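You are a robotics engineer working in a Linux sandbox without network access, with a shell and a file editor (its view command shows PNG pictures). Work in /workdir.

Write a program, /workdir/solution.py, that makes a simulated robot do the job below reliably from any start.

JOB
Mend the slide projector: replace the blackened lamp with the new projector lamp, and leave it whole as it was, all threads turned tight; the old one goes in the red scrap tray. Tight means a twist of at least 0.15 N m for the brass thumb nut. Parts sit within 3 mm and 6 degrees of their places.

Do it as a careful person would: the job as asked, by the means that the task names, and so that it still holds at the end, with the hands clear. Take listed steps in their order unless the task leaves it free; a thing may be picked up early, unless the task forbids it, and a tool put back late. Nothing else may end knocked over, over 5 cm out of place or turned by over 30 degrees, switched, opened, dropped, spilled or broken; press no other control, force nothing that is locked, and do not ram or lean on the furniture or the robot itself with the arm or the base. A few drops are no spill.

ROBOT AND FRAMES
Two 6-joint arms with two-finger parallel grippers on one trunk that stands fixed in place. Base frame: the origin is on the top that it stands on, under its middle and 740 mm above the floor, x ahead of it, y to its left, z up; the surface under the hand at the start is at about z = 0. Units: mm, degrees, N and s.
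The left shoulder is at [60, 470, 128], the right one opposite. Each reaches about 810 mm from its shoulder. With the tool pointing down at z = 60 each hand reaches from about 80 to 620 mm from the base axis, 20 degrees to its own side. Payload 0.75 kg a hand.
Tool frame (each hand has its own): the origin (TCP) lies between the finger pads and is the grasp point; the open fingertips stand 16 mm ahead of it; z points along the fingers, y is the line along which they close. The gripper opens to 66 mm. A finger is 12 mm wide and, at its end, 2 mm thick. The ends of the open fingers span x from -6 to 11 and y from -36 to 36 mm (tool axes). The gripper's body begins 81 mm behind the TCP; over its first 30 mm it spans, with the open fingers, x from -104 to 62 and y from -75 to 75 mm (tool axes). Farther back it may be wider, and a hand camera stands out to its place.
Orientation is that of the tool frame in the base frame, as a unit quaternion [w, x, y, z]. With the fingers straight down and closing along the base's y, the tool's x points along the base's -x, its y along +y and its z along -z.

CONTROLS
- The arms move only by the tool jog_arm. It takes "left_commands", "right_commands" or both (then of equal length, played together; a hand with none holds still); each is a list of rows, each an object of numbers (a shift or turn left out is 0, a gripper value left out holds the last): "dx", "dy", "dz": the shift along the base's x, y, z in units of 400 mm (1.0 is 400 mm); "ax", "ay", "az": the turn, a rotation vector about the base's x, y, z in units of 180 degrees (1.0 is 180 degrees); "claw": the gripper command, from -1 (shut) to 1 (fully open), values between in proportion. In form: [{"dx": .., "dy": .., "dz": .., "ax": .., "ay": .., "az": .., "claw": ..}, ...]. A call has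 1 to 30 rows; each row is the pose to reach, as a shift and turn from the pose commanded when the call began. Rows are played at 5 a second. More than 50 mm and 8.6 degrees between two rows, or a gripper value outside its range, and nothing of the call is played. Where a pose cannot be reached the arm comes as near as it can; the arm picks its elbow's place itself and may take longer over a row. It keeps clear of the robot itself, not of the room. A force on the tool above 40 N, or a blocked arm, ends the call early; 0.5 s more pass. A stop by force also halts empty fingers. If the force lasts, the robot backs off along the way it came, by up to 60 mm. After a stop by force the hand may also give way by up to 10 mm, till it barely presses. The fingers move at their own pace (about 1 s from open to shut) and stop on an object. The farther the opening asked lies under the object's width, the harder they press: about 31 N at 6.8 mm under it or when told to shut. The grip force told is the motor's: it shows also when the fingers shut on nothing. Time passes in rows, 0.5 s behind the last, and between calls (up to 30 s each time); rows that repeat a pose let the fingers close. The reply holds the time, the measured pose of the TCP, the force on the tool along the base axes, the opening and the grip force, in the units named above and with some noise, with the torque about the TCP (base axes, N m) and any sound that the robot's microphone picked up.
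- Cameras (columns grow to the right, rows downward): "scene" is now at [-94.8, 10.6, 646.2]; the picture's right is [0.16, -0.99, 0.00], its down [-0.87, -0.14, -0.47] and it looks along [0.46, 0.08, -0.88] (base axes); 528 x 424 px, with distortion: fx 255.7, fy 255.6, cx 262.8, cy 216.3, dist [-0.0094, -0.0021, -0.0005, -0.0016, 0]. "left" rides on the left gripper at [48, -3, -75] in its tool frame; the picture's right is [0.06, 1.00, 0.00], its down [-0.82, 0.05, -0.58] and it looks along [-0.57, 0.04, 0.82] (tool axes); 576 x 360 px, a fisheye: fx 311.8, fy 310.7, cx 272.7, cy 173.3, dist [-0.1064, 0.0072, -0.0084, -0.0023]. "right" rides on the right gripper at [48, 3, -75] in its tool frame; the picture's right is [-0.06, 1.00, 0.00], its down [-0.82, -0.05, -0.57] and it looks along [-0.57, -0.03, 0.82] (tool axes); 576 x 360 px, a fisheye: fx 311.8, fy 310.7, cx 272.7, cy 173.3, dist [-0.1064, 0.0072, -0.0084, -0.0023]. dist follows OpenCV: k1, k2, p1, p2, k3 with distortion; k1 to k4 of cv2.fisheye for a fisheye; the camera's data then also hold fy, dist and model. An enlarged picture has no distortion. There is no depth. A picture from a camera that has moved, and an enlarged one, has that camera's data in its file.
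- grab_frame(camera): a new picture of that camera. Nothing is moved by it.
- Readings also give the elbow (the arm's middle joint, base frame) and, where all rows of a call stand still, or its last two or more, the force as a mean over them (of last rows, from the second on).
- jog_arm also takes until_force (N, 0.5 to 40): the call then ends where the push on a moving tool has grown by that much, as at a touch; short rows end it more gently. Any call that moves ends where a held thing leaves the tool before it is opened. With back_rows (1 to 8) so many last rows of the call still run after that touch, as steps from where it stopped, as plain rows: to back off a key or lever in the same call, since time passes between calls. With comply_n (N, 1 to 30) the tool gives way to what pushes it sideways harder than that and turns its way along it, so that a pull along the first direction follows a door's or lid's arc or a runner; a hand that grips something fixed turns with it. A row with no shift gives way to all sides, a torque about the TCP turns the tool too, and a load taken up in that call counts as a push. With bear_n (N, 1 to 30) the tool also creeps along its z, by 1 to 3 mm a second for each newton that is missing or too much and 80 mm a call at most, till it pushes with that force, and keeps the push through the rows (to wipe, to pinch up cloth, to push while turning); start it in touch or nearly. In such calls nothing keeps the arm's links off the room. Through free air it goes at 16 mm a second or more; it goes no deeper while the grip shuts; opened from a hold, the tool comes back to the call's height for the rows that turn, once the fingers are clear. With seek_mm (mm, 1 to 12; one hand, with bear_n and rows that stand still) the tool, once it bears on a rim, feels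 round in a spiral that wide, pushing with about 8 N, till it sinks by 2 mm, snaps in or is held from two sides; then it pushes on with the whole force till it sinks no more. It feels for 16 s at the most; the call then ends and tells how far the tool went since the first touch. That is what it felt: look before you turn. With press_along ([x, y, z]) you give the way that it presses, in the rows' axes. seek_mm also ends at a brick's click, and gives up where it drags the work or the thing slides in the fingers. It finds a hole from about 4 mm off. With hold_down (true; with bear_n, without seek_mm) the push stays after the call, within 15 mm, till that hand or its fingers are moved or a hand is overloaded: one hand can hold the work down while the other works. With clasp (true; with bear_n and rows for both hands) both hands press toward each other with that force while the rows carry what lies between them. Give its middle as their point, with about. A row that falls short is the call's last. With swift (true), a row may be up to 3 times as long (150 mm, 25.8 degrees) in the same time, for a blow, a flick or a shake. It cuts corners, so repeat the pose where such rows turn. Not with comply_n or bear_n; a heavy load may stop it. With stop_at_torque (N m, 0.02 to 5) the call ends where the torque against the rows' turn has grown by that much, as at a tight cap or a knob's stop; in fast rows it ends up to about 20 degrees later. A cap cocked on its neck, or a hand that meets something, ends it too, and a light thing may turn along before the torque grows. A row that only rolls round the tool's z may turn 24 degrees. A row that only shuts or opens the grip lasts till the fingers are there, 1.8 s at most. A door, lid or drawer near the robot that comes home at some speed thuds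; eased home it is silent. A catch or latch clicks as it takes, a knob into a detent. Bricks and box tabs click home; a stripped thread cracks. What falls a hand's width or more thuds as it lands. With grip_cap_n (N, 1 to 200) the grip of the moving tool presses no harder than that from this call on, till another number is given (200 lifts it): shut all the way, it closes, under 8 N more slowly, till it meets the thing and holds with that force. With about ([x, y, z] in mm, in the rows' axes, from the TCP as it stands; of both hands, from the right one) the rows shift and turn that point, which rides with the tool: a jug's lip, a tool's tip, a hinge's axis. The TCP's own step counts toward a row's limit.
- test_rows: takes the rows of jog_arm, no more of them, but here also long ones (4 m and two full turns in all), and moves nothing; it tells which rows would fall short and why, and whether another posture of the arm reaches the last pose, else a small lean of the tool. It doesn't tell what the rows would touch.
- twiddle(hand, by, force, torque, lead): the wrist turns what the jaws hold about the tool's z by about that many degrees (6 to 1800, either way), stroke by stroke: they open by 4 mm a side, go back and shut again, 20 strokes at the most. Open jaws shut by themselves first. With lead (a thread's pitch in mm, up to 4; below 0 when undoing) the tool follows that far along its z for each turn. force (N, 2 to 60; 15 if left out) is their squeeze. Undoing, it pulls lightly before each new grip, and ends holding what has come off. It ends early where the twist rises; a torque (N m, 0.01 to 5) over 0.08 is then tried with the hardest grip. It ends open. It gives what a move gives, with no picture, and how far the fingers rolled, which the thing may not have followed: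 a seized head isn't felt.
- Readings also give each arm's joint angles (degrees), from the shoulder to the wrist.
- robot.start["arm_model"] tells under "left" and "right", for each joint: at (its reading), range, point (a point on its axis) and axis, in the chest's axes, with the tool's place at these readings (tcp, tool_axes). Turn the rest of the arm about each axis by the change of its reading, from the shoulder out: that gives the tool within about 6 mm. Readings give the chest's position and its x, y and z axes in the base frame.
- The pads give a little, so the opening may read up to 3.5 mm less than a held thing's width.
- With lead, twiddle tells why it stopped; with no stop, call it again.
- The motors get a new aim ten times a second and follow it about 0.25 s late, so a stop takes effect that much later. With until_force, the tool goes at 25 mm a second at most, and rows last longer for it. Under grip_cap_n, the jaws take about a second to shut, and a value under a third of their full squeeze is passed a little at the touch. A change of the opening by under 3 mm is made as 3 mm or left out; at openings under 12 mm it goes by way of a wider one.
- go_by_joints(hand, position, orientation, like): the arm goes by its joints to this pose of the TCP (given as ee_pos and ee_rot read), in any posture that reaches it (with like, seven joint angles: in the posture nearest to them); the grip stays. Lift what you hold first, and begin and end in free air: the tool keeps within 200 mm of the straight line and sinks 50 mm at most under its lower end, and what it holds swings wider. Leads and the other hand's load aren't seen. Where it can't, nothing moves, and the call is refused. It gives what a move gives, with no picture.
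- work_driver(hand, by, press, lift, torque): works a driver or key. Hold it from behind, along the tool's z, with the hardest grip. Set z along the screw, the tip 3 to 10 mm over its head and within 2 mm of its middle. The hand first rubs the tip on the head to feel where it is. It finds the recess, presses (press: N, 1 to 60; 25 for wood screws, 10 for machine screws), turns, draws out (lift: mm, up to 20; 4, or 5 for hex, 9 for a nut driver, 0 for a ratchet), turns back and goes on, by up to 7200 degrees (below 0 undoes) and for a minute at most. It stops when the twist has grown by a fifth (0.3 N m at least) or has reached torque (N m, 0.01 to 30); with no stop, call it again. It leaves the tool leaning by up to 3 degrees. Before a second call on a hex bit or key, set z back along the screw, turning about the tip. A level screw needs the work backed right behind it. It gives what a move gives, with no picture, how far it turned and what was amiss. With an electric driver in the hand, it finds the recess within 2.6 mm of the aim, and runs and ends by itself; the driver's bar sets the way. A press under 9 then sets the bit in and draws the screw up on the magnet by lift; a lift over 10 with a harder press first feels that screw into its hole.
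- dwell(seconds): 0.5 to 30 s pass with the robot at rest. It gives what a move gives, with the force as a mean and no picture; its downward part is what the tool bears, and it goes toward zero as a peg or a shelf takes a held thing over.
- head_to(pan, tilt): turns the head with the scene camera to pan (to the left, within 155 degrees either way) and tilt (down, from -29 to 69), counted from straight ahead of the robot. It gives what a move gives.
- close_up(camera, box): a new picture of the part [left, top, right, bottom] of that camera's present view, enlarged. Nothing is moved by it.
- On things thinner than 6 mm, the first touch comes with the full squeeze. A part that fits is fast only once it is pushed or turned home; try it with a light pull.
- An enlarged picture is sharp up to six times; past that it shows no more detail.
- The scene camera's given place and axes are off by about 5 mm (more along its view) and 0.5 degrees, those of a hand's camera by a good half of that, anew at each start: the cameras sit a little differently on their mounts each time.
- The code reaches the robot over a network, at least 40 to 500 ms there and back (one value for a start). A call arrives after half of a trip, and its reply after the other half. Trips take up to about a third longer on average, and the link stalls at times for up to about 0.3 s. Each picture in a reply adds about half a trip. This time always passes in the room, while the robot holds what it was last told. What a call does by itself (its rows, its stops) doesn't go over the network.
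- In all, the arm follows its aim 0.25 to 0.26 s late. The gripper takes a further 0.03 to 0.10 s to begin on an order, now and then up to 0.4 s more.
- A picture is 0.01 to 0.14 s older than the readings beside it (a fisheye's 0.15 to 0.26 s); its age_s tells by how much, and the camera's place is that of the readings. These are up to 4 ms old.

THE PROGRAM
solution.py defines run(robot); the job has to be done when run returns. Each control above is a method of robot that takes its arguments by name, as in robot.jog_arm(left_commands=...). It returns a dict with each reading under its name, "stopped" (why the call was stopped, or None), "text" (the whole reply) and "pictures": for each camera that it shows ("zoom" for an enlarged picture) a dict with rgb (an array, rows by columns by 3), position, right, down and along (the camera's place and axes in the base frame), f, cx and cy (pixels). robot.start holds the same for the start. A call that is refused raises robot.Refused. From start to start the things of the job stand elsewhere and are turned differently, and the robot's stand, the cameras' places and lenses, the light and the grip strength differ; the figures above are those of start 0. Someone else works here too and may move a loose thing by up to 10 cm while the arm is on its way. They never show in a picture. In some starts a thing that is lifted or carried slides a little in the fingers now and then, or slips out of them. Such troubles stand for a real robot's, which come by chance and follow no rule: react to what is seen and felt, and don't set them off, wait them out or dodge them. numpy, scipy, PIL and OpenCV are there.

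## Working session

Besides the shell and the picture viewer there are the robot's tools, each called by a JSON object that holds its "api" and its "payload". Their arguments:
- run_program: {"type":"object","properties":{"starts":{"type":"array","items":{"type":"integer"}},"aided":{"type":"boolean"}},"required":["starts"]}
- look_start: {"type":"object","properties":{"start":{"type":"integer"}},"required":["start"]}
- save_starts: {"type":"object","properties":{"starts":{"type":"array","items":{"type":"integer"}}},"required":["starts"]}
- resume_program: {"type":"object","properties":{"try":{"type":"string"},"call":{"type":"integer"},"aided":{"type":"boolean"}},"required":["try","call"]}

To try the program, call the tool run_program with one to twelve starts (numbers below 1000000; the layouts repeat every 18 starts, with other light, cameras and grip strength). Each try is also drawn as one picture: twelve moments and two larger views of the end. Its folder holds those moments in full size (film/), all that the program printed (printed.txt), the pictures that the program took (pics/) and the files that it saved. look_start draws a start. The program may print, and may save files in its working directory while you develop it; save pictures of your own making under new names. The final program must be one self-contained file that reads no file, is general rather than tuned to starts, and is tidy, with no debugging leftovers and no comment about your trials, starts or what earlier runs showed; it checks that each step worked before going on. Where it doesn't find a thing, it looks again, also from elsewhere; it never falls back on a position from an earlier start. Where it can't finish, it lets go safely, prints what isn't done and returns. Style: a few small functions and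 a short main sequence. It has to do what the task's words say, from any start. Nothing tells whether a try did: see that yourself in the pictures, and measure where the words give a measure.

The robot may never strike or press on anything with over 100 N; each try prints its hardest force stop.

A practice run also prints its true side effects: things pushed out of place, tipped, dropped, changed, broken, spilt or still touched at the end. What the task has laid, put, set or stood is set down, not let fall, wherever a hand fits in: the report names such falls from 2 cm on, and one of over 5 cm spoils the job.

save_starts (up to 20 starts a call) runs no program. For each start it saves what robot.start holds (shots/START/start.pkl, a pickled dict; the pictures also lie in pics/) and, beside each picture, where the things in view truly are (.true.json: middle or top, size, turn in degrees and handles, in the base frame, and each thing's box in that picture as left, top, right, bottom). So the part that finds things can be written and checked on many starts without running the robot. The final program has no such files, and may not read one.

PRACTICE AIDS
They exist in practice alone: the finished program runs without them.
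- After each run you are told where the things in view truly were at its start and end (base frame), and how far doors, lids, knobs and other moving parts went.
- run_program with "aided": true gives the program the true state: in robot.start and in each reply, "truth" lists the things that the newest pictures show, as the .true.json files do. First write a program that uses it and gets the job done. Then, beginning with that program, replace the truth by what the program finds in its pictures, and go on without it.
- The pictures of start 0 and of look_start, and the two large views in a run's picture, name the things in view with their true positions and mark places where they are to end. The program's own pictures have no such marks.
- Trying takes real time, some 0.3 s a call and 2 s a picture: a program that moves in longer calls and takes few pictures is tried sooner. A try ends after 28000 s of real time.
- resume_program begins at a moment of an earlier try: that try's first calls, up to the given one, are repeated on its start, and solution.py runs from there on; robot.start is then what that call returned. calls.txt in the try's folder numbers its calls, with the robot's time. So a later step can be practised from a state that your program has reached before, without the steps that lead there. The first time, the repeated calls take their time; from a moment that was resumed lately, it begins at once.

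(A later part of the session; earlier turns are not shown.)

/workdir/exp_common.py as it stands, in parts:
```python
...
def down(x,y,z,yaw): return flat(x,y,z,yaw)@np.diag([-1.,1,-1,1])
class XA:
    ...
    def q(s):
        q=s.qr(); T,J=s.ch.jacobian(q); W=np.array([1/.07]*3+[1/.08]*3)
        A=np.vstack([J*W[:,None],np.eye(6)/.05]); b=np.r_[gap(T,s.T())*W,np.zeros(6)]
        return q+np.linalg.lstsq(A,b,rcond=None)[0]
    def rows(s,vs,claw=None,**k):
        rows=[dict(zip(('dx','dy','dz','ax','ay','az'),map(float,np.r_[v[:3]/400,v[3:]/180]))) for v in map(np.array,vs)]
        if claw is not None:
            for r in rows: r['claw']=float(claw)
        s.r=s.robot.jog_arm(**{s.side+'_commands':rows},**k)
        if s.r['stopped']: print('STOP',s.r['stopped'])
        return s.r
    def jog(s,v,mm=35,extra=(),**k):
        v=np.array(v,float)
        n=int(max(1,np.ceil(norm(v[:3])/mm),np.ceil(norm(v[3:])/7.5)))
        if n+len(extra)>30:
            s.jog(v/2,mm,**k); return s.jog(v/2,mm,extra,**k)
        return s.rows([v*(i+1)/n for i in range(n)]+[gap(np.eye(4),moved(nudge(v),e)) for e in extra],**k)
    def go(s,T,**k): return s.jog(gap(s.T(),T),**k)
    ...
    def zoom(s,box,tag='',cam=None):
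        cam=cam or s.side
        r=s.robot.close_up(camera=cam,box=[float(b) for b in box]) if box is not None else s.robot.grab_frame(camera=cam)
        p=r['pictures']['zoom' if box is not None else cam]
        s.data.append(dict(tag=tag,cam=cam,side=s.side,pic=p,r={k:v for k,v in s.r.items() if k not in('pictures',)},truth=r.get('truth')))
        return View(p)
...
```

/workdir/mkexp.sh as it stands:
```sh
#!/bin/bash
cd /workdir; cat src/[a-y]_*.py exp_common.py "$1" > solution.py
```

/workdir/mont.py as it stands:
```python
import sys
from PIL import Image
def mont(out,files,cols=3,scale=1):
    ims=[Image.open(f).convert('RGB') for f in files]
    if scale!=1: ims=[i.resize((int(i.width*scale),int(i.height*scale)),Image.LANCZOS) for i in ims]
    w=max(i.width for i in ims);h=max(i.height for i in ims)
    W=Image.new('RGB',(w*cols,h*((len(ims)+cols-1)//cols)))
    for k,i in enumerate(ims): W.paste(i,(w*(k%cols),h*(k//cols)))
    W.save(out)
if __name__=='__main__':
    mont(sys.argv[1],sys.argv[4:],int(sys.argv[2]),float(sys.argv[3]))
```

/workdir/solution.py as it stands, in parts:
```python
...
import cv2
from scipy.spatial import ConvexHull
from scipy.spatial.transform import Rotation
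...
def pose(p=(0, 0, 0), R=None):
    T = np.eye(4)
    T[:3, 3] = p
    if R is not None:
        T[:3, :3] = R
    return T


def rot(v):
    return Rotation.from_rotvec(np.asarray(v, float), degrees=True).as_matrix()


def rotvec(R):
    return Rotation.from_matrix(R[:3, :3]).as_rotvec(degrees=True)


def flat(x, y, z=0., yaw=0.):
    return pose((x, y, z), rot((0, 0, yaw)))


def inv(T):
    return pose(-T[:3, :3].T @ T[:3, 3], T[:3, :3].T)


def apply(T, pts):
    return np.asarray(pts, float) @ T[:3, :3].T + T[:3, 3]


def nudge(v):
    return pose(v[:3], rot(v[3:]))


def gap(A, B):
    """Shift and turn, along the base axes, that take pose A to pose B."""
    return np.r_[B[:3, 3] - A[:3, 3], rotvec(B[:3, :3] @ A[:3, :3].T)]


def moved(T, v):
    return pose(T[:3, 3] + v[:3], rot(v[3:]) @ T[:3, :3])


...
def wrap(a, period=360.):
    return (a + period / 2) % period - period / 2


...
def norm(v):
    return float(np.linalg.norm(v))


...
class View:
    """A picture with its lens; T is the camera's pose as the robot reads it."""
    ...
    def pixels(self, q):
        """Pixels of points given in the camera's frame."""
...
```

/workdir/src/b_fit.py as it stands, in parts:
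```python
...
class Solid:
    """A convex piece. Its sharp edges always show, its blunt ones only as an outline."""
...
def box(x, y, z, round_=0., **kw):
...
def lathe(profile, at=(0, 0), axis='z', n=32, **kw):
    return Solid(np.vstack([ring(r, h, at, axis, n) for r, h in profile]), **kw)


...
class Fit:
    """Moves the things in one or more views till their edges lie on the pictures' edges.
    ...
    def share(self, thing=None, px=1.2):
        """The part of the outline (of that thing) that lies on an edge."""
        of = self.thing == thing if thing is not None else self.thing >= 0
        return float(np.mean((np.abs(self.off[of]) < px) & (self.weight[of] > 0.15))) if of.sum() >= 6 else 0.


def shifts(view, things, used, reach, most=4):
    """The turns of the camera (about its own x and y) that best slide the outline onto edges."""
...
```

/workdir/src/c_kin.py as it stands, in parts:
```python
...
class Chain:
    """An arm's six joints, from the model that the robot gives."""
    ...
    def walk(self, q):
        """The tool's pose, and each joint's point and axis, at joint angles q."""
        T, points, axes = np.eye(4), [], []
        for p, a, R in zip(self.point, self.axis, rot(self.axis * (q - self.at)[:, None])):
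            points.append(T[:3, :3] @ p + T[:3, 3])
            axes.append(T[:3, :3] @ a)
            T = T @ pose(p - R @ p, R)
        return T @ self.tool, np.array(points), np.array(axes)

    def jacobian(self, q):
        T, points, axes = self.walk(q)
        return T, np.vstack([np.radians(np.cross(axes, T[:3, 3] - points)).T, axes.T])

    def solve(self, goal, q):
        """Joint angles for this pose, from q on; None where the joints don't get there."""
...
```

```bash
cd /workdir
python3 - <<'E'
s=open('/workdir/src/a_geom.py').read()
s=s.replace("return Rotation.from_rotvec(np.asarray(v, float), degrees=True).as_matrix()","return cv2.Rodrigues(np.radians(np.asarray(v, float)))[0]")
open('/workdir/src/a_geom.py','w').write(s)
s=open('/workdir/src/c_kin.py').read()
s=s.replace("rot(self.axis * (q - self.at)[:, None])):","map(rot, self.axis * (q - self.at)[:, None])):")
open('/workdir/src/c_kin.py','w').write(s)
s=open('/workdir/exp_common.py').read()
s+='''
import builtins
LOG=open('log.txt','w')
def print(*a): builtins.print(*a,file=LOG,flush=True)
'''
open('/workdir/exp_common.py','w').write(s)
E
cat > e2.py <<'E'
def run(robot):
    tr={t['name']:t for t in robot.start['truth']}
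    h=tr['lamp hood']; P=flat(h['centre'][0],h['centre'][1],0,h['yaw'])
    a=XA(robot,'left' if h['centre'][1]>0 else 'right')
    base=np.degrees(np.arctan2(*(P[:2,3]-a.ch.shoulder[:2])[::-1]))
    G=down(*P[:2,3],250,base); a.go(G)
    rng=np.random.default_rng(1)
    def dith(amps,sg=np.ones(6)):
        T,J=a.ch.jacobian(a.q())
        return [J@(sg*k) for k in amps]+[np.zeros(6)]
    alt=lambda l,rep=1:[x*(-1)**i for i,x in enumerate(l) for _ in range(rep)]
    sg=np.array([1,1,-1,1,1,1])
    for name,amps in [('fast',alt(np.linspace(1.2,.3,10))),('slow',alt(np.linspace(.9,.25,8),2)),('long',alt(np.linspace(1.2,.2,22))),('short',alt([1,.8,.6,.4]))]:
        E=[]
        a.jog(np.zeros(6),extra=dith(amps,sg))
        for k in range(8):
            goal=moved(G,np.r_[rng.normal(0,2,3),0,0,0])
            a.go(goal,extra=dith(amps,sg)); e=gap(goal,a.T()); 
            E.append(e)
        p=a.T(); a.r=robot.dwell(seconds=2)
        print(name,np.sqrt(np.mean(np.square(E),0)),'creep',gap(p,a.T()),a.r['time_s'])
    # dead band of all joints at once
    q0=a.q(); c=np.zeros(6); L=[]
    for st in (2,-4,4,-4,4,-2):
        a.rows([gap(a.ch.walk(q0+c)[0],a.ch.walk(q0+c+st*sg*k/3)[0]) for k in (1,2,3)]); c=c+st*sg
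        L.append((c-(a.q()-q0))*sg); print(L[-1])
    d=(L[0]+L[2]+L[4])/6-(L[1]+L[3])/4; print('d',d)
    f=-d*sg
    for size in (6,2,.7):
      E=[]
      for k in range(10):
        goal=moved(G,np.r_[rng.normal(0,size,3),0,0,0]); q=a.q(); dq=a.ch.solve(goal,q)-q
        dc=dq+np.where(abs(dq)>.06,np.sign(dq)*d-f,0)
        T=a.ch.walk(q)[0]
        a.rows([gap(T,a.ch.walk(q+dc-dq*(1-k))[0]) for k in (.5,1)])
        f=np.clip(f+dc-(a.q()-q),-1.3*d,1.3*d); f=np.where(abs(a.q()-q)>.4,np.sign(dq)*d,f)
        E.append(gap(goal,a.T()))
      print('play',size,np.sqrt(np.mean(np.square(E),0)))
    for k in range(3):
        a.r=robot.dwell(seconds=1); v=a.zoom([200,100,300,200]); print(gap(np.eye(4),inv(a.T())@v.T))
E
./mkexp.sh e2.py
```

```text
(no output)
```

{"api": "run_program", "payload": {"starts": [0,10], "aided": true}}

```text
start 0: the program ran to its end; ended at 205 s after 83 calls; force stops 0; side effects: none; picture: runs/005_start0/film.png
truly, at the start (base frame, mm): slide projector middle [149.0, 99.0, 87.0], turned -87.0 degrees; lamp hood middle [146.0, 164.0, 107.0], turned -87.0 degrees; new projector lamp middle [234.0, -230.0, 24.0], turned -48.0 degrees; brass thumb nut middle [108.0, 163.0, 178.0], turned -87.0 degrees; brass thumb nut middle [184.0, 166.0, 178.0], turned -87.0 degrees; scrap top [260.0, 330.0, 4.0], turned -104.0 degrees; projector leaflet middle [563.0, 394.0, 133.0], turned -96.0 degrees; red scrap tray middle [260.0, 330.0, 15.0], turned -104.0 degrees; spare lamp parts board middle [268.0, -240.0, 11.0], turned -69.0 degrees
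truly, at the end (base frame, mm): slide projector middle [149.0, 99.0, 87.0], turned -87.0 degrees; lamp hood middle [146.0, 164.0, 107.0], turned -87.0 degrees; new projector lamp middle [234.0, -230.0, 24.0], turned -48.0 degrees; brass thumb nut middle [108.0, 163.0, 178.0], turned -87.0 degrees; brass thumb nut middle [184.0, 166.0, 178.0], turned -87.0 degrees; scrap top [260.0, 330.0, 4.0], turned -104.0 degrees; red scrap tray middle [260.0, 330.0, 15.0], turned -104.0 degrees; spare lamp parts board middle [268.0, -240.0, 11.0], turned -69.0 degrees

start 10: the program ran to its end; ended at 215 s after 83 calls; force stops 0; side effects: none; picture: runs/005_start10/film.png
truly, at the start (base frame, mm): slide projector middle [189.0, -67.0, 87.0], turned 69.0 degrees; lamp hood middle [166.0, -128.0, 107.0], turned 69.0 degrees; new projector lamp middle [203.0, 292.0, 24.0], turned 88.0 degrees; brass thumb nut middle [202.0, -142.0, 178.0], turned 69.0 degrees; brass thumb nut middle [131.0, -115.0, 178.0], turned 69.0 degrees; scrap top [224.0, -307.0, 4.0], turned 59.0 degrees; red scrap tray middle [224.0, -307.0, 15.0], turned 59.0 degrees; spare lamp parts board middle [202.0, 247.0, 11.0], turned 107.0 degrees
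truly, at the end (base frame, mm): slide projector middle [189.0, -67.0, 87.0], turned 69.0 degrees; lamp hood middle [166.0, -128.0, 107.0], turned 69.0 degrees; new projector lamp middle [203.0, 292.0, 24.0], turned 88.0 degrees; brass thumb nut middle [202.0, -142.0, 178.0], turned 69.0 degrees; brass thumb nut middle [131.0, -115.0, 178.0], turned 69.0 degrees; scrap top [224.0, -307.0, 4.0], turned 59.0 degrees; red scrap tray middle [224.0, -307.0, 15.0], turned 59.0 degrees; spare lamp parts board middle [202.0, 247.0, 11.0], turned 107.0 degrees
```

```bash
cd /workdir; cat runs/005_start*/log.txt
```

```text
fast [0.77 1.08 0.92 0.22 0.08 0.14] creep [0.  0.1 0.1 0.  0.  0. ] 34.8
slow [0.85 0.82 0.47 0.25 0.11 0.24] creep [ 0.1 -0.2  0.3  0.   0.   0. ] 77.5
long [0.4  0.58 0.68 0.24 0.15 0.24] creep [0. 0. 0. 0. 0. 0.] 131.1
short [0.83 0.57 0.56 0.19 0.22 0.19] creep [0.  0.1 0.1 0.  0.  0. ] 152.2
[0.04 0.64 0.93 0.37 0.35 0.2 ]
[-0.48 -0.38 -0.2  -0.1  -0.02 -0.27]
[0.26 0.52 0.69 0.09 0.11 0.61]
[-0.39 -0.16 -0.12 -0.22  0.08 -0.31]
[0.23 0.78 1.05 0.3  0.47 0.32]
[-0.17 -0.13  0.05 -0.19  0.2  -0.29]
d [0.3  0.46 0.52 0.21 0.14 0.33]
play 6 [1.66 0.75 0.96 0.25 0.21 0.41]
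play 2 [1.19 0.58 0.7  0.26 0.21 0.32]
play 0.7 [0.55 0.67 0.81 0.26 0.16 0.18]
[ 47.54  -3.2  -77.23 -27.99 -26.36  83.62]
[ 47.54  -3.2  -77.23 -28.02 -26.38  83.61]
[ 47.61  -3.08 -77.23 -28.04 -26.39  83.6 ]
fast [1.03 1.48 1.57 0.25 0.22 0.21] creep [ 0.    0.1   0.4   0.07 -0.09  0.  ] 36.0
slow [1.43 1.16 1.2  0.21 0.14 0.14] creep [-0.1 -0.2 -0.1  0.   0.   0. ] 79.8
long [0.78 0.78 0.77 0.11 0.16 0.24] creep [-0.2 -0.3 -0.2  0.   0.   0. ] 134.6
short [0.92 1.14 1.54 0.3  0.14 0.05] creep [-0.1  -0.1  -0.1   0.09  0.07  0.  ] 156.8
[0.37 0.55 0.77 0.08 0.15 0.61]
[ 0.02 -0.55 -0.46 -0.47 -0.15  0.09]
[ 0.41  0.57  0.42 -0.02 -0.17  0.4 ]
[-0.22 -0.74 -0.76 -0.06 -0.45 -0.47]
[0.13 0.6  0.52 0.1  0.04 0.14]
[-0.4  -0.55 -0.48 -0.2  -0.51 -0.29]
d [0.2  0.61 0.59 0.16 0.15 0.29]
play 6 [1.19 0.75 1.05 0.21 0.15 0.23]
play 2 [0.48 0.98 1.71 0.28 0.13 0.21]
play 0.7 [0.97 1.04 2.02 0.37 0.15 0.28]
[ 47.94   1.49 -74.97 -26.95 -28.61  90.22]
[ 47.72   1.83 -75.   -26.85 -28.56  90.23]
[ 47.72   1.83 -74.8  -26.89 -28.61  90.22]
```

```bash
cd /workdir; cat > err1.py <<'E'
from dev import *
from scipy.optimize import least_squares
out=pickle.load(open('ba2.pkl','rb'))
MO={'left':moved(np.eye(4),np.array([47.56,-3.16,-77.23,-28.02,-26.38,83.61])),'right':moved(np.eye(4),np.array([47.8,1.7,-74.9,-26.9,-28.6,90.22]))}
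for s in (0,10,14):
    st=pickle.load(open(f'shots/{s}/start.pkl','rb'))
    O=[o for o in out if o['s']==s and o['share']>.7]; side=O[0]['e']['side']; ch=Chain(st,side); M0=MO[side]
    for o in O:
        q=np.array(o['e']['r'][side+'_joint angles'])[ch.real]; o['q']=ch.solve(View(o['e']['pic']).T@inv(M0),q)
        T,J=ch.jacobian(o['q']); o['lever']=J[2]/np.radians(300)
        Tw,pts,ax=ch.walk(o['q']); 
    qm=np.mean([o['q'] for o in O],0)
    def res(x,o):
        dq=x[:6]+x[15:21]*np.sin(np.radians(o['q']-qm))+x[21:27]*(np.cos(np.radians(o['q']-qm))-1)+x[27:33]*o['lever']
        cam=nudge(x[33:39])@ch.walk(o['q']+dq)[0]@M0@nudge(x[6:12])
        P=o['P']@flat(*x[12:14],0,x[14])
        m=P@inv(o['P'])@o['T']
        d=inv(m)@cam
        return np.r_[d[:3,3],rotvec(d)]
    for name,a,b,c,d in [('off',0,0,0,0),('sin',1,0,0,0),('sincos',1,1,0,0),('grav',0,0,1,0),('base',0,0,0,1),('all',1,1,1,1)]:
        sg=np.array([3]*6+[3]*3+[.4]*3+[.4,.4,.4]+[a]*6+[b]*6+[c]*6+[d*2]*3+[d*.3]*3)+1e-4
        L=[np.linalg.cholesky(np.linalg.inv(o['cov']+np.diag([.1]*3+[.03]*3)**2)).T for o in O]
        r=least_squares(lambda y:np.concatenate([l@res(y*sg,o) for o,l in zip(O,L)]+[y]),np.zeros(39)); x=r.x*sg
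        E=np.array([res(x,o) for o in O])
        print(s,name,round(2*r.cost),E.std(0))
    print(x[:6],x[6:12],x[12:15],'\n',x[15:21],x[21:27],x[27:33],x[33:])
E
python3 err1.py
```

```text
0 off 225 [0.34 0.29 0.3  0.08 0.08 0.06]
0 sin 149 [0.39 0.28 0.26 0.07 0.1  0.04]
0 sincos 135 [0.38 0.24 0.29 0.06 0.1  0.05]
0 grav 157 [0.42 0.21 0.3  0.07 0.09 0.05]
0 base 82 [0.21 0.23 0.21 0.08 0.05 0.04]
0 all 58 [0.2  0.16 0.2  0.03 0.05 0.03]
[-1.4  -0.53  0.68  4.98 -0.65 -1.4 ] [-1.11  2.32 -2.44 -0.13 -0.03  0.03] [ 0.1 -0.   0.1] 
 [ 0.18 -0.04  0.02 -0.15 -0.09  0.04] [-0.11 -0.18  0.28 -0.06 -0.3   0.01] [-0.   -0.17  0.42  0.01 -0.72  0.  ] [-0.08  2.41  0.63 -0.33 -0.04  0.08]
10 off 119 [0.22 0.33 0.17 0.1  0.07 0.04]
10 sin 112 [0.2  0.32 0.18 0.08 0.07 0.03]
10 sincos 103 [0.2  0.27 0.19 0.06 0.07 0.03]
10 grav 112 [0.22 0.3  0.2  0.08 0.07 0.03]
10 base 95 [0.23 0.28 0.17 0.09 0.07 0.03]
10 all 77 [0.21 0.22 0.15 0.06 0.06 0.03]
[-0.24  0.4  -0.23  1.13 -0.32 -2.54] [ 3.7  -3.16 -1.79 -0.06  0.   -0.12] [ 0.09 -0.01  0.13] 
 [-0.22 -0.25  0.2  -0.02  0.29 -0.02] [-0.32 -0.47  0.2   0.04 -0.03 -0.02] [-0.   -0.14  0.23  0.18 -0.57  0.  ] [-1.11 -1.87  1.18  0.01 -0.11 -0.25]
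14 off 157 [0.29 0.35 0.15 0.09 0.06 0.06]
14 sin 129 [0.29 0.34 0.14 0.09 0.07 0.05]
14 sincos 120 [0.29 0.32 0.14 0.1  0.07 0.04]
14 grav 143 [0.29 0.35 0.17 0.09 0.06 0.06]
14 base 105 [0.27 0.33 0.14 0.09 0.06 0.04]
14 all 97 [0.26 0.33 0.13 0.09 0.06 0.04]
[-0.6  -0.37  0.58 -0.25  1.27  1.48] [-0.51  1.95 -0.49 -0.09  0.07  0.02] [-0.06  0.04  0.32] 
 [-0.21 -0.16 -0.03  0.08  0.23 -0.03] [-0.    0.45 -0.24  0.2   0.1   0.02] [ 0.   -0.17  0.12 -0.22 -0.41 -0.  ] [ 1.59 -0.95 -1.07 -0.02  0.08 -0.31]
```

```bash
cd /workdir; cat > src/d_shapes.py <<'E'


# ---------------------------------------------------------------- the things
# The projector's frame has its origin on the table under the lamp, with x toward the lens.
# Each part's own frame has its origin in the middle of its underside.

BODY = [box((-58.8, 190.8), (-58.8, 58.8), (0, 34), 4), box((59, 72), (-45, 45), (30, 125), 2.5),
        box((72, 116), (-36, 36), (26, 120), 7.7), box((62.2, 68), (-74.8, 74.8), (64, 111.7)),
        lathe([(27, 110), (27, 146.2)], (0, 84), 'x'), lathe([(24, 140), (24, 168)], (0, 84), 'x'),
        lathe([(25, 167), (25, 186)], (0, 84), 'x')]
HOOD = [box((-47, 47), (-53, 53), (0, 128)), box((-28, 28), (-12, 12), (127, 145.3), 3)]
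NUT = [lathe([(11.7, 19.5), (11.7, 31)]), lathe([(6.5, 0), (6.5, 19.6)])]


def fingers(width):
    return [Solid([(x, side * (width / 2 + y), z) for x, y, z in
                   [(-8, -2, 18), (8, -2, 18), (-8, 4, 18), (8, 4, 18), (-24, -2, -50), (24, -2, -50), (-24, 30, -40), (24, 30, -40)]],
                  shows=False) for side in (-1, 1)]
E
cat > src/e_arm.py <<'E'


# ---------------------------------------------------------------- what is believed, and the arms

class Trouble(Exception):
    """A step did not work."""


class Belief:
    """A Gaussian over named groups of numbers, improved by measurements."""

    def __init__(self, **spreads):
        ends = np.cumsum([len(s) for s in spreads.values()])
        self.part = {k: np.arange(e - len(s), e) for (k, s), e in zip(spreads.items(), ends)}
        self.x, self.cov = np.zeros(ends[-1]), np.diag(np.concatenate(list(spreads.values())) ** 2.)

    def __getitem__(self, name):
        return self.x[self.part[name]]

    def slopes(self, names, f, x):
        at = lambda y: f(*[y[self.part[n]] for n in names])
        value = at(x)
        J = np.zeros((len(value), len(x)))
        for i in np.concatenate([self.part[n] for n in names]):
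            J[:, i] = (at(x + 0.01 * (np.arange(len(x)) == i)) - value) / 0.01
        return value, J

    def learn(self, sightings):
        """Each sighting is (names, f, covariance), where f(the named groups) should be zero."""
        x = self.x
        noise = block_diag(*[s[2] for s in sightings])
        for _ in range(3):
            parts = [self.slopes(names, f, x) for names, f, _ in sightings]
            miss, J = np.concatenate([p[0] for p in parts]), np.vstack([p[1] for p in parts])
            gain = np.linalg.solve(J @ self.cov @ J.T + noise, J @ self.cov).T
            x = self.x - gain @ (miss + J @ (self.x - x))
        self.x, self.cov = x, self.cov - gain @ J @ self.cov
        self.cov = (self.cov + self.cov.T) / 2

    def loosen(self, name, spread):
        self.cov[self.part[name], self.part[name]] += np.asarray(spread, float) ** 2


# Joint zeros, joint scales, sag, sag under a load, the arm's foot, the camera's mount.
ARM_SPREAD = np.r_[1.5, 1.5, 1.5, 3, 3, 3, [0.4] * 6, [0.5] * 6, [0.3] * 6, [2] * 3, [0.3] * 3, [3] * 3, [0.25] * 3]


class Arm:
    """One arm. Poses given to it and told by it are true ones: readings corrected by the belief."""

    def __init__(self, robot, side, belief):
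        self.robot, self.side, self.belief = robot, side, belief
        self.chain = Chain(robot.start, side)
        self.play = np.array([0.3, 0.5, 0.55, 0.2, 0.2, 0.35])      # how far friction keeps each joint behind
        self.lag = np.zeros(6)
        self.load, self.held, self.grip, self.mount = 0., None, None, None
        self.take_in(robot.start)

    def take_in(self, reply):
        self.reply, s = reply, self.side
        w, x, y, z = reply[s + '_ee_rot']
        self.width, self.force = reply[s + '_gripper_width'], np.array(reply[s + '_force'])
        self.q = np.array(reply[s + '_joint angles'])[self.chain.real]
        self.set_reading(pose(reply[s + '_ee_pos'], Rotation.from_quat([x, y, z, w]).as_matrix()))

    def set_reading(self, T):
        at, J = self.chain.jacobian(self.q)
        self.read, self.q = T, self.q + np.linalg.solve(J.T @ J + 0.1 * np.eye(6), J.T @ gap(at, T))

    def true(self, q, x=None, load=None):
        """The tool's true pose at the read joint angles q."""
        x = self.belief[self.side] if x is None else x
        lever = self.chain.jacobian(q)[1][2] / np.radians(300)
        bend = x[12:18] + x[18:24] * (self.load if load is None else load)
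        q = q + x[:6] + x[6:12] * np.sin(np.radians(q - (60, 0, 90, 0, 90, 0))) + bend * lever
        return nudge(x[24:30]) @ self.chain.walk(q)[0]

    def now(self):
        return self.true(self.q)

    def camera(self, x=None):
        """The camera's true pose in the tool's frame."""
        return self.mount @ nudge((self.belief[self.side] if x is None else x)[30:])

    def joints_for(self, goal, near=None):
        """Joint angles to be read when the tool truly is at goal, or None."""
        q = self.q if near is None else near
        for _ in range(3):
            q = self.chain.solve(moved(self.chain.walk(q)[0], gap(self.true(q), goal)), q)
            if q is None:
                return None
        return q

    def call(self, name, **arguments):
        before = self.q
        self.take_in(getattr(self.robot, name)(**arguments))
        self.lag = np.where(np.abs(self.q - before) > 0.4, np.sign(self.q - before) * self.play, self.lag)
        return self.reply

    def rows(self, steps, width=None, **options):
        rows = [dict(zip(('dx', 'dy', 'dz', 'ax', 'ay', 'az'), map(float, np.r_[s[:3] / 400, s[3:] / 180])))
                for s in np.asarray(steps, float)]
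        if width is not None:
            rows = [dict(r, claw=float(np.clip(width / 33 - 1, -1, 1))) for r in rows]
        return self.call('jog_arm', **{self.side + '_commands': rows}, **options)['stopped']

    def go(self, goal, pace=30., **options):
        """Straight to goal, `pace` mm a row, allowing for the joints' friction. Returns why it stopped early."""
        start, end, lag = self.q, self.joints_for(goal), self.lag
        if end is None:
            raise Trouble('the %s arm does not reach' % self.side)
        extra = np.where(np.abs(end - start) > 0.06, np.sign(end - start) * self.play - lag, 0)
        way = gap(self.chain.walk(start)[0], self.chain.walk(end)[0])
        slack = self.chain.jacobian(end)[1] @ extra
        n = int(min(30, max(1, np.ceil(norm(way[:3]) / pace), np.ceil(norm(way[3:]) / 6))))
        stopped = self.rows([way * (i + 1) / n + slack for i in range(n)], **options)
        small = np.abs(self.q - start) <= 0.4
        if not stopped:
            self.lag[small] = np.clip(lag + end - self.q + extra, -1.3 * self.play, 1.3 * self.play)[small]
        return stopped

    def settle(self, goal, within=0.6, tries=5, point=(0, 0, 0)):
        """Go on correcting till that point of the tool is within so many mm of its place."""
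        for _ in range(tries):
            if norm((apply(self.now(), point) - apply(goal, point)) * (1, 1, 0.4)) < within:
                break
            self.go(goal)

    def follow(self, path, **options):
        """Play a list of joint angles as rows."""
        poses = [self.chain.walk(q)[0] for q in path]
        at = self.chain.walk(self.q)[0]
        for i in range(0, len(poses), 22):
            if self.rows([gap(at, T) for T in poses[i:i + 22]], **options):
                raise Trouble('the %s arm met something on its way' % self.side)
            at = poses[i:i + 22][-1]

    def swing(self, end, pace=40.):
        """To these joint angles, all joints moving evenly."""
        line = np.linspace(self.q, end, 13)
        poses = [self.chain.walk(q)[0] for q in line]
        steps = np.array([gap(a, b) for a, b in zip(poses, poses[1:])])
        n = 12 * max(np.linalg.norm(steps[:, :3], axis=1).max() / pace, np.linalg.norm(steps[:, 3:], axis=1).max() / 7.5)
        self.follow(np.linspace(self.q, end, int(n) + 2)[1:])

    def posture(self, goal):
        """The plain posture (elbow up, wrist not flipped) for goal, or None."""
        out = goal[:3, 3] - 200 * goal[:3, 2] - self.chain.shoulder
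        q = np.array([np.degrees(np.arctan2(out[1], out[0])) * self.chain.axis[0, 2], 0, 90, 0, 90, 0.])
        T, _, axes = self.chain.walk(q)
        q[5] = np.clip(wrap(rotvec(goal[:3, :3] @ T[:3, :3].T) @ axes[5]), -165, 165)
        q = self.joints_for(goal, q)
        return q if q is not None and abs(q[3]) < 100 and q[2] > 14 else None

    def jaws(self, width, **options):
        self.rows([np.zeros(6)], width=width, **options)

    def picture(self, centre=None, half=None):
        """An enlarged picture round a point of the tool's frame; half is its half width in degrees."""
        lens = View(self.robot.start['pictures'][self.side])
        if self.mount is None:
            self.call('dwell', seconds=0.5)
            self.mount = inv(self.read) @ View(self.robot.grab_frame(camera=self.side)['pictures'][self.side]).T
        uv = lens.pixels(apply(inv(self.camera()), centre))
        r = np.radians(half) * lens.f[0]
        frame = np.clip(np.r_[uv - r, uv + r], 0, (lens.w, lens.h) * 2)
        view = View(self.robot.close_up(camera=self.side, box=[float(b) for b in frame])['pictures']['zoom'])
        self.set_reading(view.T @ inv(self.mount))
        return view
E
sed -i 's/^from scipy.spatial import ConvexHull/from scipy.linalg import block_diag\nfrom scipy.spatial import ConvexHull/' src/a_geom.py
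cat > exp_common.py <<'E'

import pickle, builtins
np.set_printoptions(precision=2,suppress=True,linewidth=200)
LOG=open('log.txt','w')
def print(*a): builtins.print(*a,file=LOG,flush=True)
def down(x,y,z,yaw): return flat(x,y,z,yaw)@np.diag([-1.,1,-1,1])
DATA=[]
def save(): pickle.dump(DATA,open('data.pkl','wb'))
def show(a,tag=''):
    r=a.reply;h=a.side
    print(tag,'t',r['time_s'],'P',gap(np.eye(4),inv(a.X.P())@a.now()@np.diag([-1.,1,-1,1])),'F',r[h+'_force'],'M',r[h+'_ft_torque'],'w',r[h+'_gripper_width'],r[h+'_finger_force'],r['stopped'],[l for l in r['text'].split('\n') if not l.startswith(('left_','right_','chest','head','time_s','left joints','right joints'))])
class X:
    def __init__(s,robot,state=None):
        s.robot=robot
        if state:
            reply=robot.start; robot.start=state['start']
        if state: s.P0=state['P0']
        else:
            h={t['name']:t for t in robot.start['truth']}['lamp hood']; s.P0=flat(h['centre'][0],h['centre'][1],0,h['yaw'])
        s.b=Belief(left=ARM_SPREAD,right=ARM_SPREAD,proj=np.array([.4,.4,.4]))
        s.arms={k:Arm(robot,k,s.b) for k in('left','right')}
        for a in s.arms.values(): a.X=s
        s.on=[(BODY,np.eye(4)),(HOOD,flat(0,0,34)),(NUT,flat(0,38,162)),(NUT,flat(0,-38,162))]
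        if state:
            s.b.x,s.b.cov=state['x'],state['cov']
            for k,a in s.arms.items(): a.mount=state['mount'][k]; a.take_in(robot.dwell(seconds=.5))
    def dump(s):
        st={k:v for k,v in s.robot.start.items() if k!='pictures'}; st['pictures']={k:dict(p,rgb=np.zeros(p['rgb'].shape[:2]+(0,),np.uint8)) for k,p in s.robot.start['pictures'].items()}
        pickle.dump(dict(start=st,P0=s.P0,x=s.b.x,cov=s.b.cov,mount={k:a.mount for k,a in s.arms.items()}),open('state.pkl','wb'))
    def P(s,x=None):
        x=s.b['proj'] if x is None else x
        return s.P0@flat(x[0],x[1],0,x[2])
    def pic(s,a,tag,centre=(0,0,40),half=27):
        v=a.picture(centre,half)
        DATA.append(dict(tag=tag,view=v.__dict__.copy(),cam=a.now()@a.camera(),mount=a.camera(),P=s.P(),q=a.q,w=a.width,side=a.side,truth=s.truth()))
        return v
    def truth(s): return None
    def scene(s,tag,p,half):
        v=View(s.robot.start['pictures']['scene']); c=apply(inv(v.T),p); uv=v.pixels(c); r=half/c[2]*v.f[0]
        r=s.robot.close_up(camera='scene',box=[float(b) for b in np.clip(np.r_[uv-r,uv+r],0,(v.w,v.h)*2)]); z=View(r['pictures']['zoom'])
        DATA.append(dict(tag=tag,view=z.__dict__.copy(),P=s.P(),side='scene',truth=r.get('truth'),arms={k:(a.now(),a.width) for k,a in s.arms.items()}))
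        if r.get('truth'): print(tag,[(t['name'],t.get('centre'),t['size'],t['yaw'],t.get('tilt')) for t in r['truth'] if not any(k in t['name'] for k in('scrap','leaflet','board'))])
        return z
    def see(s,a,tag,coarse=False,centre=(0,0,40),half=27,learn=True):
        v=s.pic(a,tag,centre,half); q=a.q.copy(); load=a.load
        C=inv(s.P())@a.now()@a.camera()
        sc=lambda x:[[(m,inv(C@nudge(x))@T) for m,T in s.on]+[(fingers(a.width),inv(a.camera()))]]
        used=range(len(s.on)); best=None
        for sh in (shifts(v,sc(np.zeros(6))[0],used,80) if coarse else [np.zeros(3)]):
            f=Fit([v],sc,[15]*3+[6]*3 if coarse else [3]*3+[1]*3,used,x=np.r_[0,0,0,sh],steps=(10,8,6,4,3,2,1.5,1.5))
            if best is None or f.share()>best.share(): best=f
        print(tag,'seen',best.x,round(best.share(),2))
        M=inv(C@nudge(best.x))
        def miss(x,p):
            d=M@inv(s.P(p))@a.true(q,x,load)@a.camera(x); return np.r_[d[:3,3],rotvec(d)]
        o=((a.side,'proj'),miss,best.cov+np.diag([.15]*3+[.04]*3)**2)
        if learn and best.share()>.5: s.b.learn([o])
        DATA[-1]['cam']=s.P()@inv(M); DATA[-1]['P']=s.P()
        return o
    def calibrate(s,a):
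        x0,c0=s.b.x.copy(),s.b.cov.copy(); O=[]
        P=s.P(); base=np.degrees(np.arctan2(*(P[:2,3]-a.chain.shoulder[:2])[::-1]))
        for i,(dyaw,tilt,z) in enumerate([(0,0,290),(80,0,250),(0,30,260),(-80,0,250),(0,0,240)]):
            T=down(*P[:2,3],190,base+dyaw)@nudge([0,0,0,0,-tilt,0])@pose((25,0,190-z))
            q=a.posture(T)
            if q is None: continue
            a.swing(q); O.append(s.see(a,f'cal{i}',i<2))
        s.b.x,s.b.cov=x0,c0; s.b.learn(O)
        print(s.b[a.side],s.b['proj'])
E
cat > e3.py <<'E'
def run(robot):
    x=X(robot); a=x.arms['left']
    try:
        x.calibrate(a); x.dump()
        P=x.P()
        a.swing(a.posture(P@down(0,38,225,0))); x.see(a,'above')
        a.jaws(40)
        a.go(x.P()@down(0,38,212,0)); a.settle(x.P()@down(0,38,212,0)); show(a,'pre')
        a.go(x.P()@down(0,38,190,0),pace=8); a.settle(x.P()@down(0,38,190,0)); show(a,'at'); x.see(a,'at')
        x.scene('at',apply(P,(0,38,190)),70)
        for i in range(3):
            a.call('twiddle',hand='left',by=-720,force=20,lead=-1); show(a,'tw')
            x.scene('tw',apply(P,(0,38,190)),70)
            if a.width<25: break
        x.pic(a,'tw')
    finally: save()
E
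./mkexp.sh e3.py
```

```text
(no output)
```

{"api": "run_program", "payload": {"starts": [0], "aided": true}}

```text
start 0: the program ran to its end; ended at 241 s after 36 calls; force stops 0; side effects: none; picture: runs/006_start0/film.png
truly, at the start (base frame, mm): slide projector middle [149.0, 99.0, 87.0], turned -87.0 degrees; lamp hood middle [146.0, 164.0, 107.0], turned -87.0 degrees; new projector lamp middle [234.0, -230.0, 24.0], turned -48.0 degrees; brass thumb nut middle [108.0, 163.0, 178.0], turned -87.0 degrees; brass thumb nut middle [184.0, 166.0, 178.0], turned -87.0 degrees; scrap top [260.0, 330.0, 4.0], turned -104.0 degrees; projector leaflet middle [563.0, 394.0, 133.0], turned -96.0 degrees; red scrap tray middle [260.0, 330.0, 15.0], turned -104.0 degrees; spare lamp parts board middle [268.0, -240.0, 11.0], turned -69.0 degrees
truly, at the end (base frame, mm): slide projector middle [149.0, 99.0, 87.0], turned -87.0 degrees; lamp hood middle [146.0, 164.0, 107.0], turned -87.0 degrees; new projector lamp middle [234.0, -230.0, 24.0], turned -48.0 degrees; brass thumb nut middle [108.0, 163.0, 178.0], turned -87.0 degrees; brass thumb nut middle [184.0, 166.0, 181.0], turned -179.0 degrees; scrap top [260.0, 330.0, 4.0], turned -104.0 degrees; red scrap tray middle [260.0, 330.0, 15.0], turned -104.0 degrees; spare lamp parts board middle [268.0, -240.0, 11.0], turned -69.0 degrees
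```

```bash
cd /workdir; R=$(ls -d runs/* | tail -1); cat $R/log.txt; tail -3 $R/calls.txt;  python3 mont.py pics/a.png 3 1 $(ls $R/pics/*.png | tail -6)
```

```text
cal0 seen [-2.74 -1.45 -5.65 -1.01 -4.46 -2.31] 0.94
cal1 seen [-0.97  1.03  2.15 -0.03  0.23  0.24] 0.86
cal2 seen [-0.53  0.61 -2.59  0.08 -0.09  0.14] 0.89
cal3 seen [-0.5   0.02 -0.05 -0.1   0.08  0.01] 0.92
cal4 seen [ 0.09  0.19 -0.34 -0.04  0.01 -0.03] 0.94
[-1.38 -0.64 -0.    4.91 -0.62 -1.34  0.07  0.21 -0.08 -0.15 -0.29  0.02  0.   -0.34 -0.1  -0.16 -0.26  0.    0.    0.    0.    0.    0.    0.   -0.4   2.81  0.32 -0.18  0.05  0.19 -1.34  1.86 -2.16
 -0.16  0.02  0.03] [ 0.11  0.01 -0.01]
above seen [ 0.24 -0.43 -0.51 -0.11  0.01  0.03] 0.9
pre t 30.3 P [  0.43  37.06 211.94  -0.44  -0.13  -0.28] F [0.8, -0.7, 1.9] M [-0.08, -0.09, 0.1] w 39.9 0.1 None []
at t 36.9 P [  0.57  37.93 190.12  -0.02  -0.17  -0.01] F [-1.0, 4.2, -3.2] M [-0.02, -0.09, 0.01] w 39.9 0.0 None []
at seen [-0.39  0.02  0.56 -0.02  0.14  0.16] 0.86
at [('slide projector', [149.0, 99.0, 87.0], [250.0, 150.0, 174.0], -87.0, 0), ('lamp hood', [146.0, 164.0, 107.0], [94.0, 106.0, 145.0], -87.0, 0), ('new projector lamp', [234.0, -230.0, 24.0], [32.0, 32.0, 87.0], -48.0, 90), ('brass thumb nut', [108.0, 163.0, 178.0], [24.0, 24.0, 32.0], -87.0, 0), ('brass thumb nut', [184.0, 166.0, 178.0], [24.0, 24.0, 32.0], -87.0, 0)]
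tw t 105.6 P [ -2.12  50.27 185.35  -2.41  -1.71 171.21] F [7.1, -2.4, -2.4] M [-0.14, -0.14, 0.25] w 64.5 0.0 None ['fingers rolled: -260.0', 'strokes: 4']
tw [('slide projector', [149.0, 99.0, 87.0], [250.0, 150.0, 174.0], -87.0, 0), ('lamp hood', [146.0, 164.0, 107.0], [94.0, 106.0, 145.0], -87.0, 0), ('new projector lamp', [234.0, -230.0, 24.0], [32.0, 32.0, 87.0], -48.0, 90), ('brass thumb nut', [107.0, 163.0, 178.0], [24.0, 24.0, 32.0], -87.0, 0), ('brass thumb nut', [183.0, 166.0, 179.0], [24.0, 24.0, 32.0], 171.0, 0)]
tw t 176.1 P [ -2.14  38.92 197.08  -1.57   2.54 168.04] F [-0.8, 1.1, -2.1] M [-0.01, -0.07, 0.0] w 66.0 0.0 None ['fingers rolled: -181.0', 'strokes: 3']
tw [('slide projector', [149.0, 99.0, 87.0], [250.0, 150.0, 174.0], -87.0, 0), ('lamp hood', [146.0, 164.0, 107.0], [94.0, 106.0, 145.0], -87.0, 0), ('new projector lamp', [234.0, -230.0, 24.0], [32.0, 32.0, 87.0], -48.0, 90), ('brass thumb nut', [108.0, 163.0, 178.0], [24.0, 24.0, 32.0], -87.0, 0), ('brass thumb nut', [184.0, 166.0, 179.0], [24.0, 24.0, 32.0], -1.0, 0)]
tw t 240.1 P [  0.98  37.67 197.45  -2.09   2.02 170.9 ] F [-0.3, 1.6, 0.4] M [-0.05, -0.05, 0.04] w 65.4 0.1 None ['fingers rolled: -540.0', 'strokes: 4']
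tw [('slide projector', [149.0, 99.0, 87.0], [250.0, 150.0, 174.0], -87.0, 0), ('lamp hood', [146.0, 164.0, 107.0], [94.0, 106.0, 145.0], -87.0, 0), ('new projector lamp', [234.0, -230.0, 24.0], [32.0, 32.0, 87.0], -48.0, 90), ('brass thumb nut', [108.0, 163.0, 178.0], [24.0, 24.0, 32.0], -87.0, 0), ('brass thumb nut', [184.0, 166.0, 181.0], [24.0, 24.0, 32.0], -179.0, 0)]
34 240.1 s twiddle
35 240.4 s close_up
36 240.9 s close_up
```

View /workdir/pics/a.png

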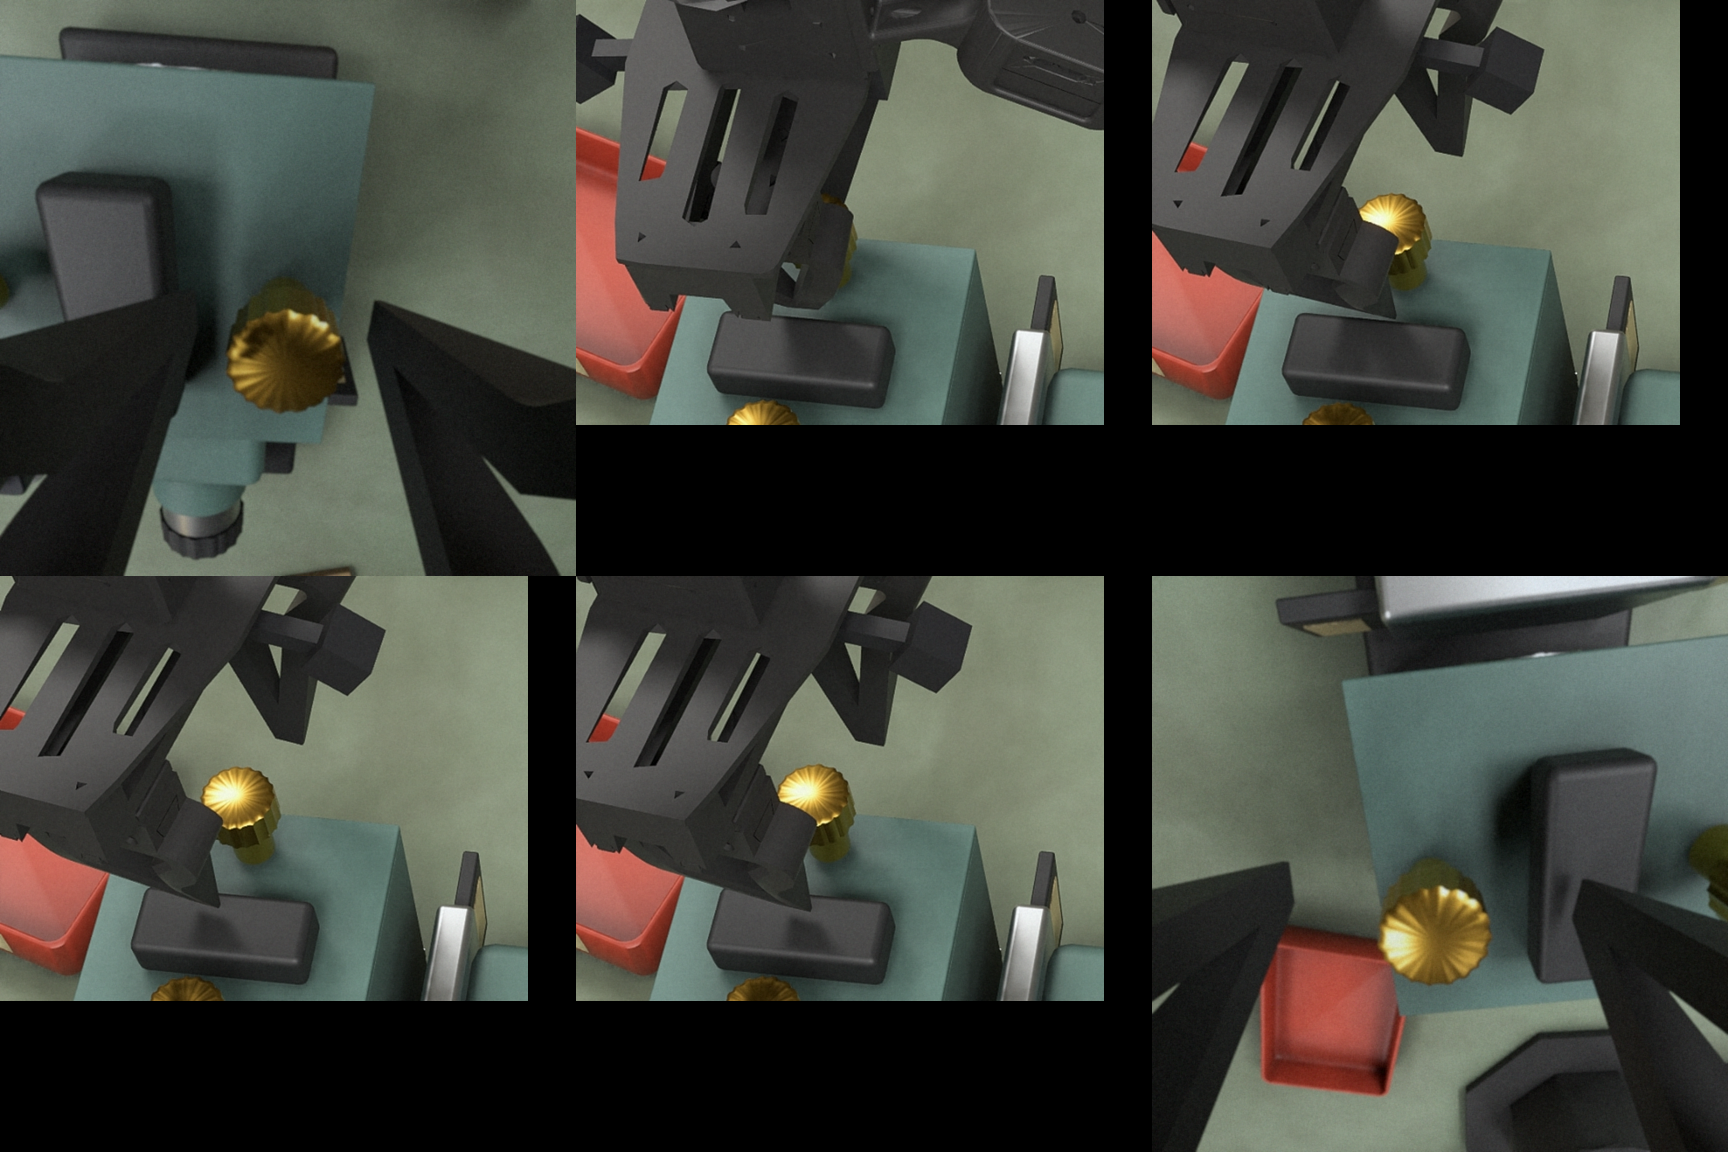

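```bash
cd /workdir
cat > mkres.py <<'E'
import sys,pickle,base64,zlib
st=open(sys.argv[1],'rb').read()
s=open('solution.py').read()
open('solution.py','w').write(s+'\nimport base64,zlib\nSTATE=pickle.loads(zlib.decompress(base64.b64decode(%r)))\n'%base64.b64encode(zlib.compress(st)))
E
cat runs/006_start0/calls.txt | sed -n 12,30p | tr '\n' ';'
cat > e4.py <<'E'
def roll(a,by,rise,n=None,**k):
    n=int(np.ceil(abs(by)/22)); T,J=a.chain.jacobian(a.q); ax=T[:3,2]
    return a.rows([np.r_[-ax*rise,ax*by]*(i+1)/n for i in range(n)],**k)
def run(robot):
    x=X(robot,STATE); a=x.arms['left']
    try:
        P=x.P()
        print(a.q)
        def at(z,j6):
            T=P@down(0,38,z,0); q=a.joints_for(T); s=np.sign(a.chain.walk(q)[2][5]@T[:3,2])
            return T@nudge([0,0,0,0,0,s*(j6-q[5])]),s
        a.jaws(33)
        q=a.q.copy(); T,s=at(192,0); print('sign',s)
        z=191
        for k in range(14):
            roll(a,s*(s*160-a.q[5]),0); show(a,'back'); print(a.q)
            T,_=at(z,a.q[5]); a.settle(T,1.0,3); show(a,' set')
            a.jaws(0,grip_cap_n=20); show(a,' shut')
            z0=a.now()[2,3]
            if k<2:
              for i in range(2): roll(a,-160,.5); show(a,' turn')
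            else: roll(a,-320,1); show(a,' turn')
            z1=a.now()[2,3]
            a.rows([[0,0,4,0,0,0],[0,0,8,0,0,0],[0,0,8,0,0,0]]); show(a,' pull')
            if k%3==0: x.scene('s',apply(P,(0,38,190)),70)
            if a.now()[2,3]-z1>2.5: break
            a.rows([[0,0,-4,0,0,0],[0,0,-8,0,0,0]]);
            a.jaws(33); show(a,' open'); z+=.9
        x.scene('s',apply(P,(0,38,190)),70)
        x.pic(a,'tw')
    finally: save()
E
./mkexp.sh e4.py; python3 mkres.py runs/006_start0/state.pkl
```

```text
12 20.3 s close_up;13 22.1 s jog_arm;14 22.4 s close_up;15 24.1 s jog_arm;16 25.2 s jog_arm;17 26.2 s jog_arm;18 27.3 s jog_arm;19 28.3 s jog_arm;20 29.3 s jog_arm;21 30.3 s jog_arm;22 31.8 s jog_arm;23 32.8 s jog_arm;24 33.8 s jog_arm;25 34.9 s jog_arm;26 35.9 s jog_arm;27 36.9 s jog_arm;28 37.2 s close_up;29 37.8 s close_up;30 105.6 s twiddle;
```

{"api": "resume_program", "payload": {"try": "006_start0", "call": 27, "aided": true}}

```text
start 0: the program ran to its end; ended at 170 s after 78 calls; force stops 0; side effects: pj nut1 is still touched; picture: runs/007_start0/film.png
truly, at the start (base frame, mm): slide projector middle [149.0, 99.0, 87.0], turned -87.0 degrees; lamp hood middle [146.0, 164.0, 107.0], turned -87.0 degrees; new projector lamp middle [234.0, -230.0, 24.0], turned -48.0 degrees; brass thumb nut middle [108.0, 163.0, 178.0], turned -87.0 degrees; brass thumb nut middle [184.0, 166.0, 178.0], turned -87.0 degrees; scrap top [260.0, 330.0, 4.0], turned -104.0 degrees; projector leaflet middle [563.0, 394.0, 133.0], turned -96.0 degrees; red scrap tray middle [260.0, 330.0, 15.0], turned -104.0 degrees; spare lamp parts board middle [268.0, -240.0, 11.0], turned -69.0 degrees
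truly, at the end (base frame, mm): slide projector middle [149.0, 98.0, 87.0], turned -87.0 degrees; copper heat baffle middle [146.0, 164.0, 147.0], turned -87.0 degrees; lamp hood middle [146.0, 164.0, 107.0], turned -87.0 degrees; new projector lamp middle [234.0, -230.0, 24.0], turned -48.0 degrees; brass thumb nut middle [108.0, 162.0, 178.0], turned -87.0 degrees; brass thumb nut middle [184.0, 166.0, 187.0], turned 147.0 degrees; scrap top [260.0, 330.0, 4.0], turned -104.0 degrees; red scrap tray middle [260.0, 330.0, 15.0], turned -104.0 degrees; spare lamp parts board middle [268.0, -240.0, 11.0], turned -69.0 degrees
```

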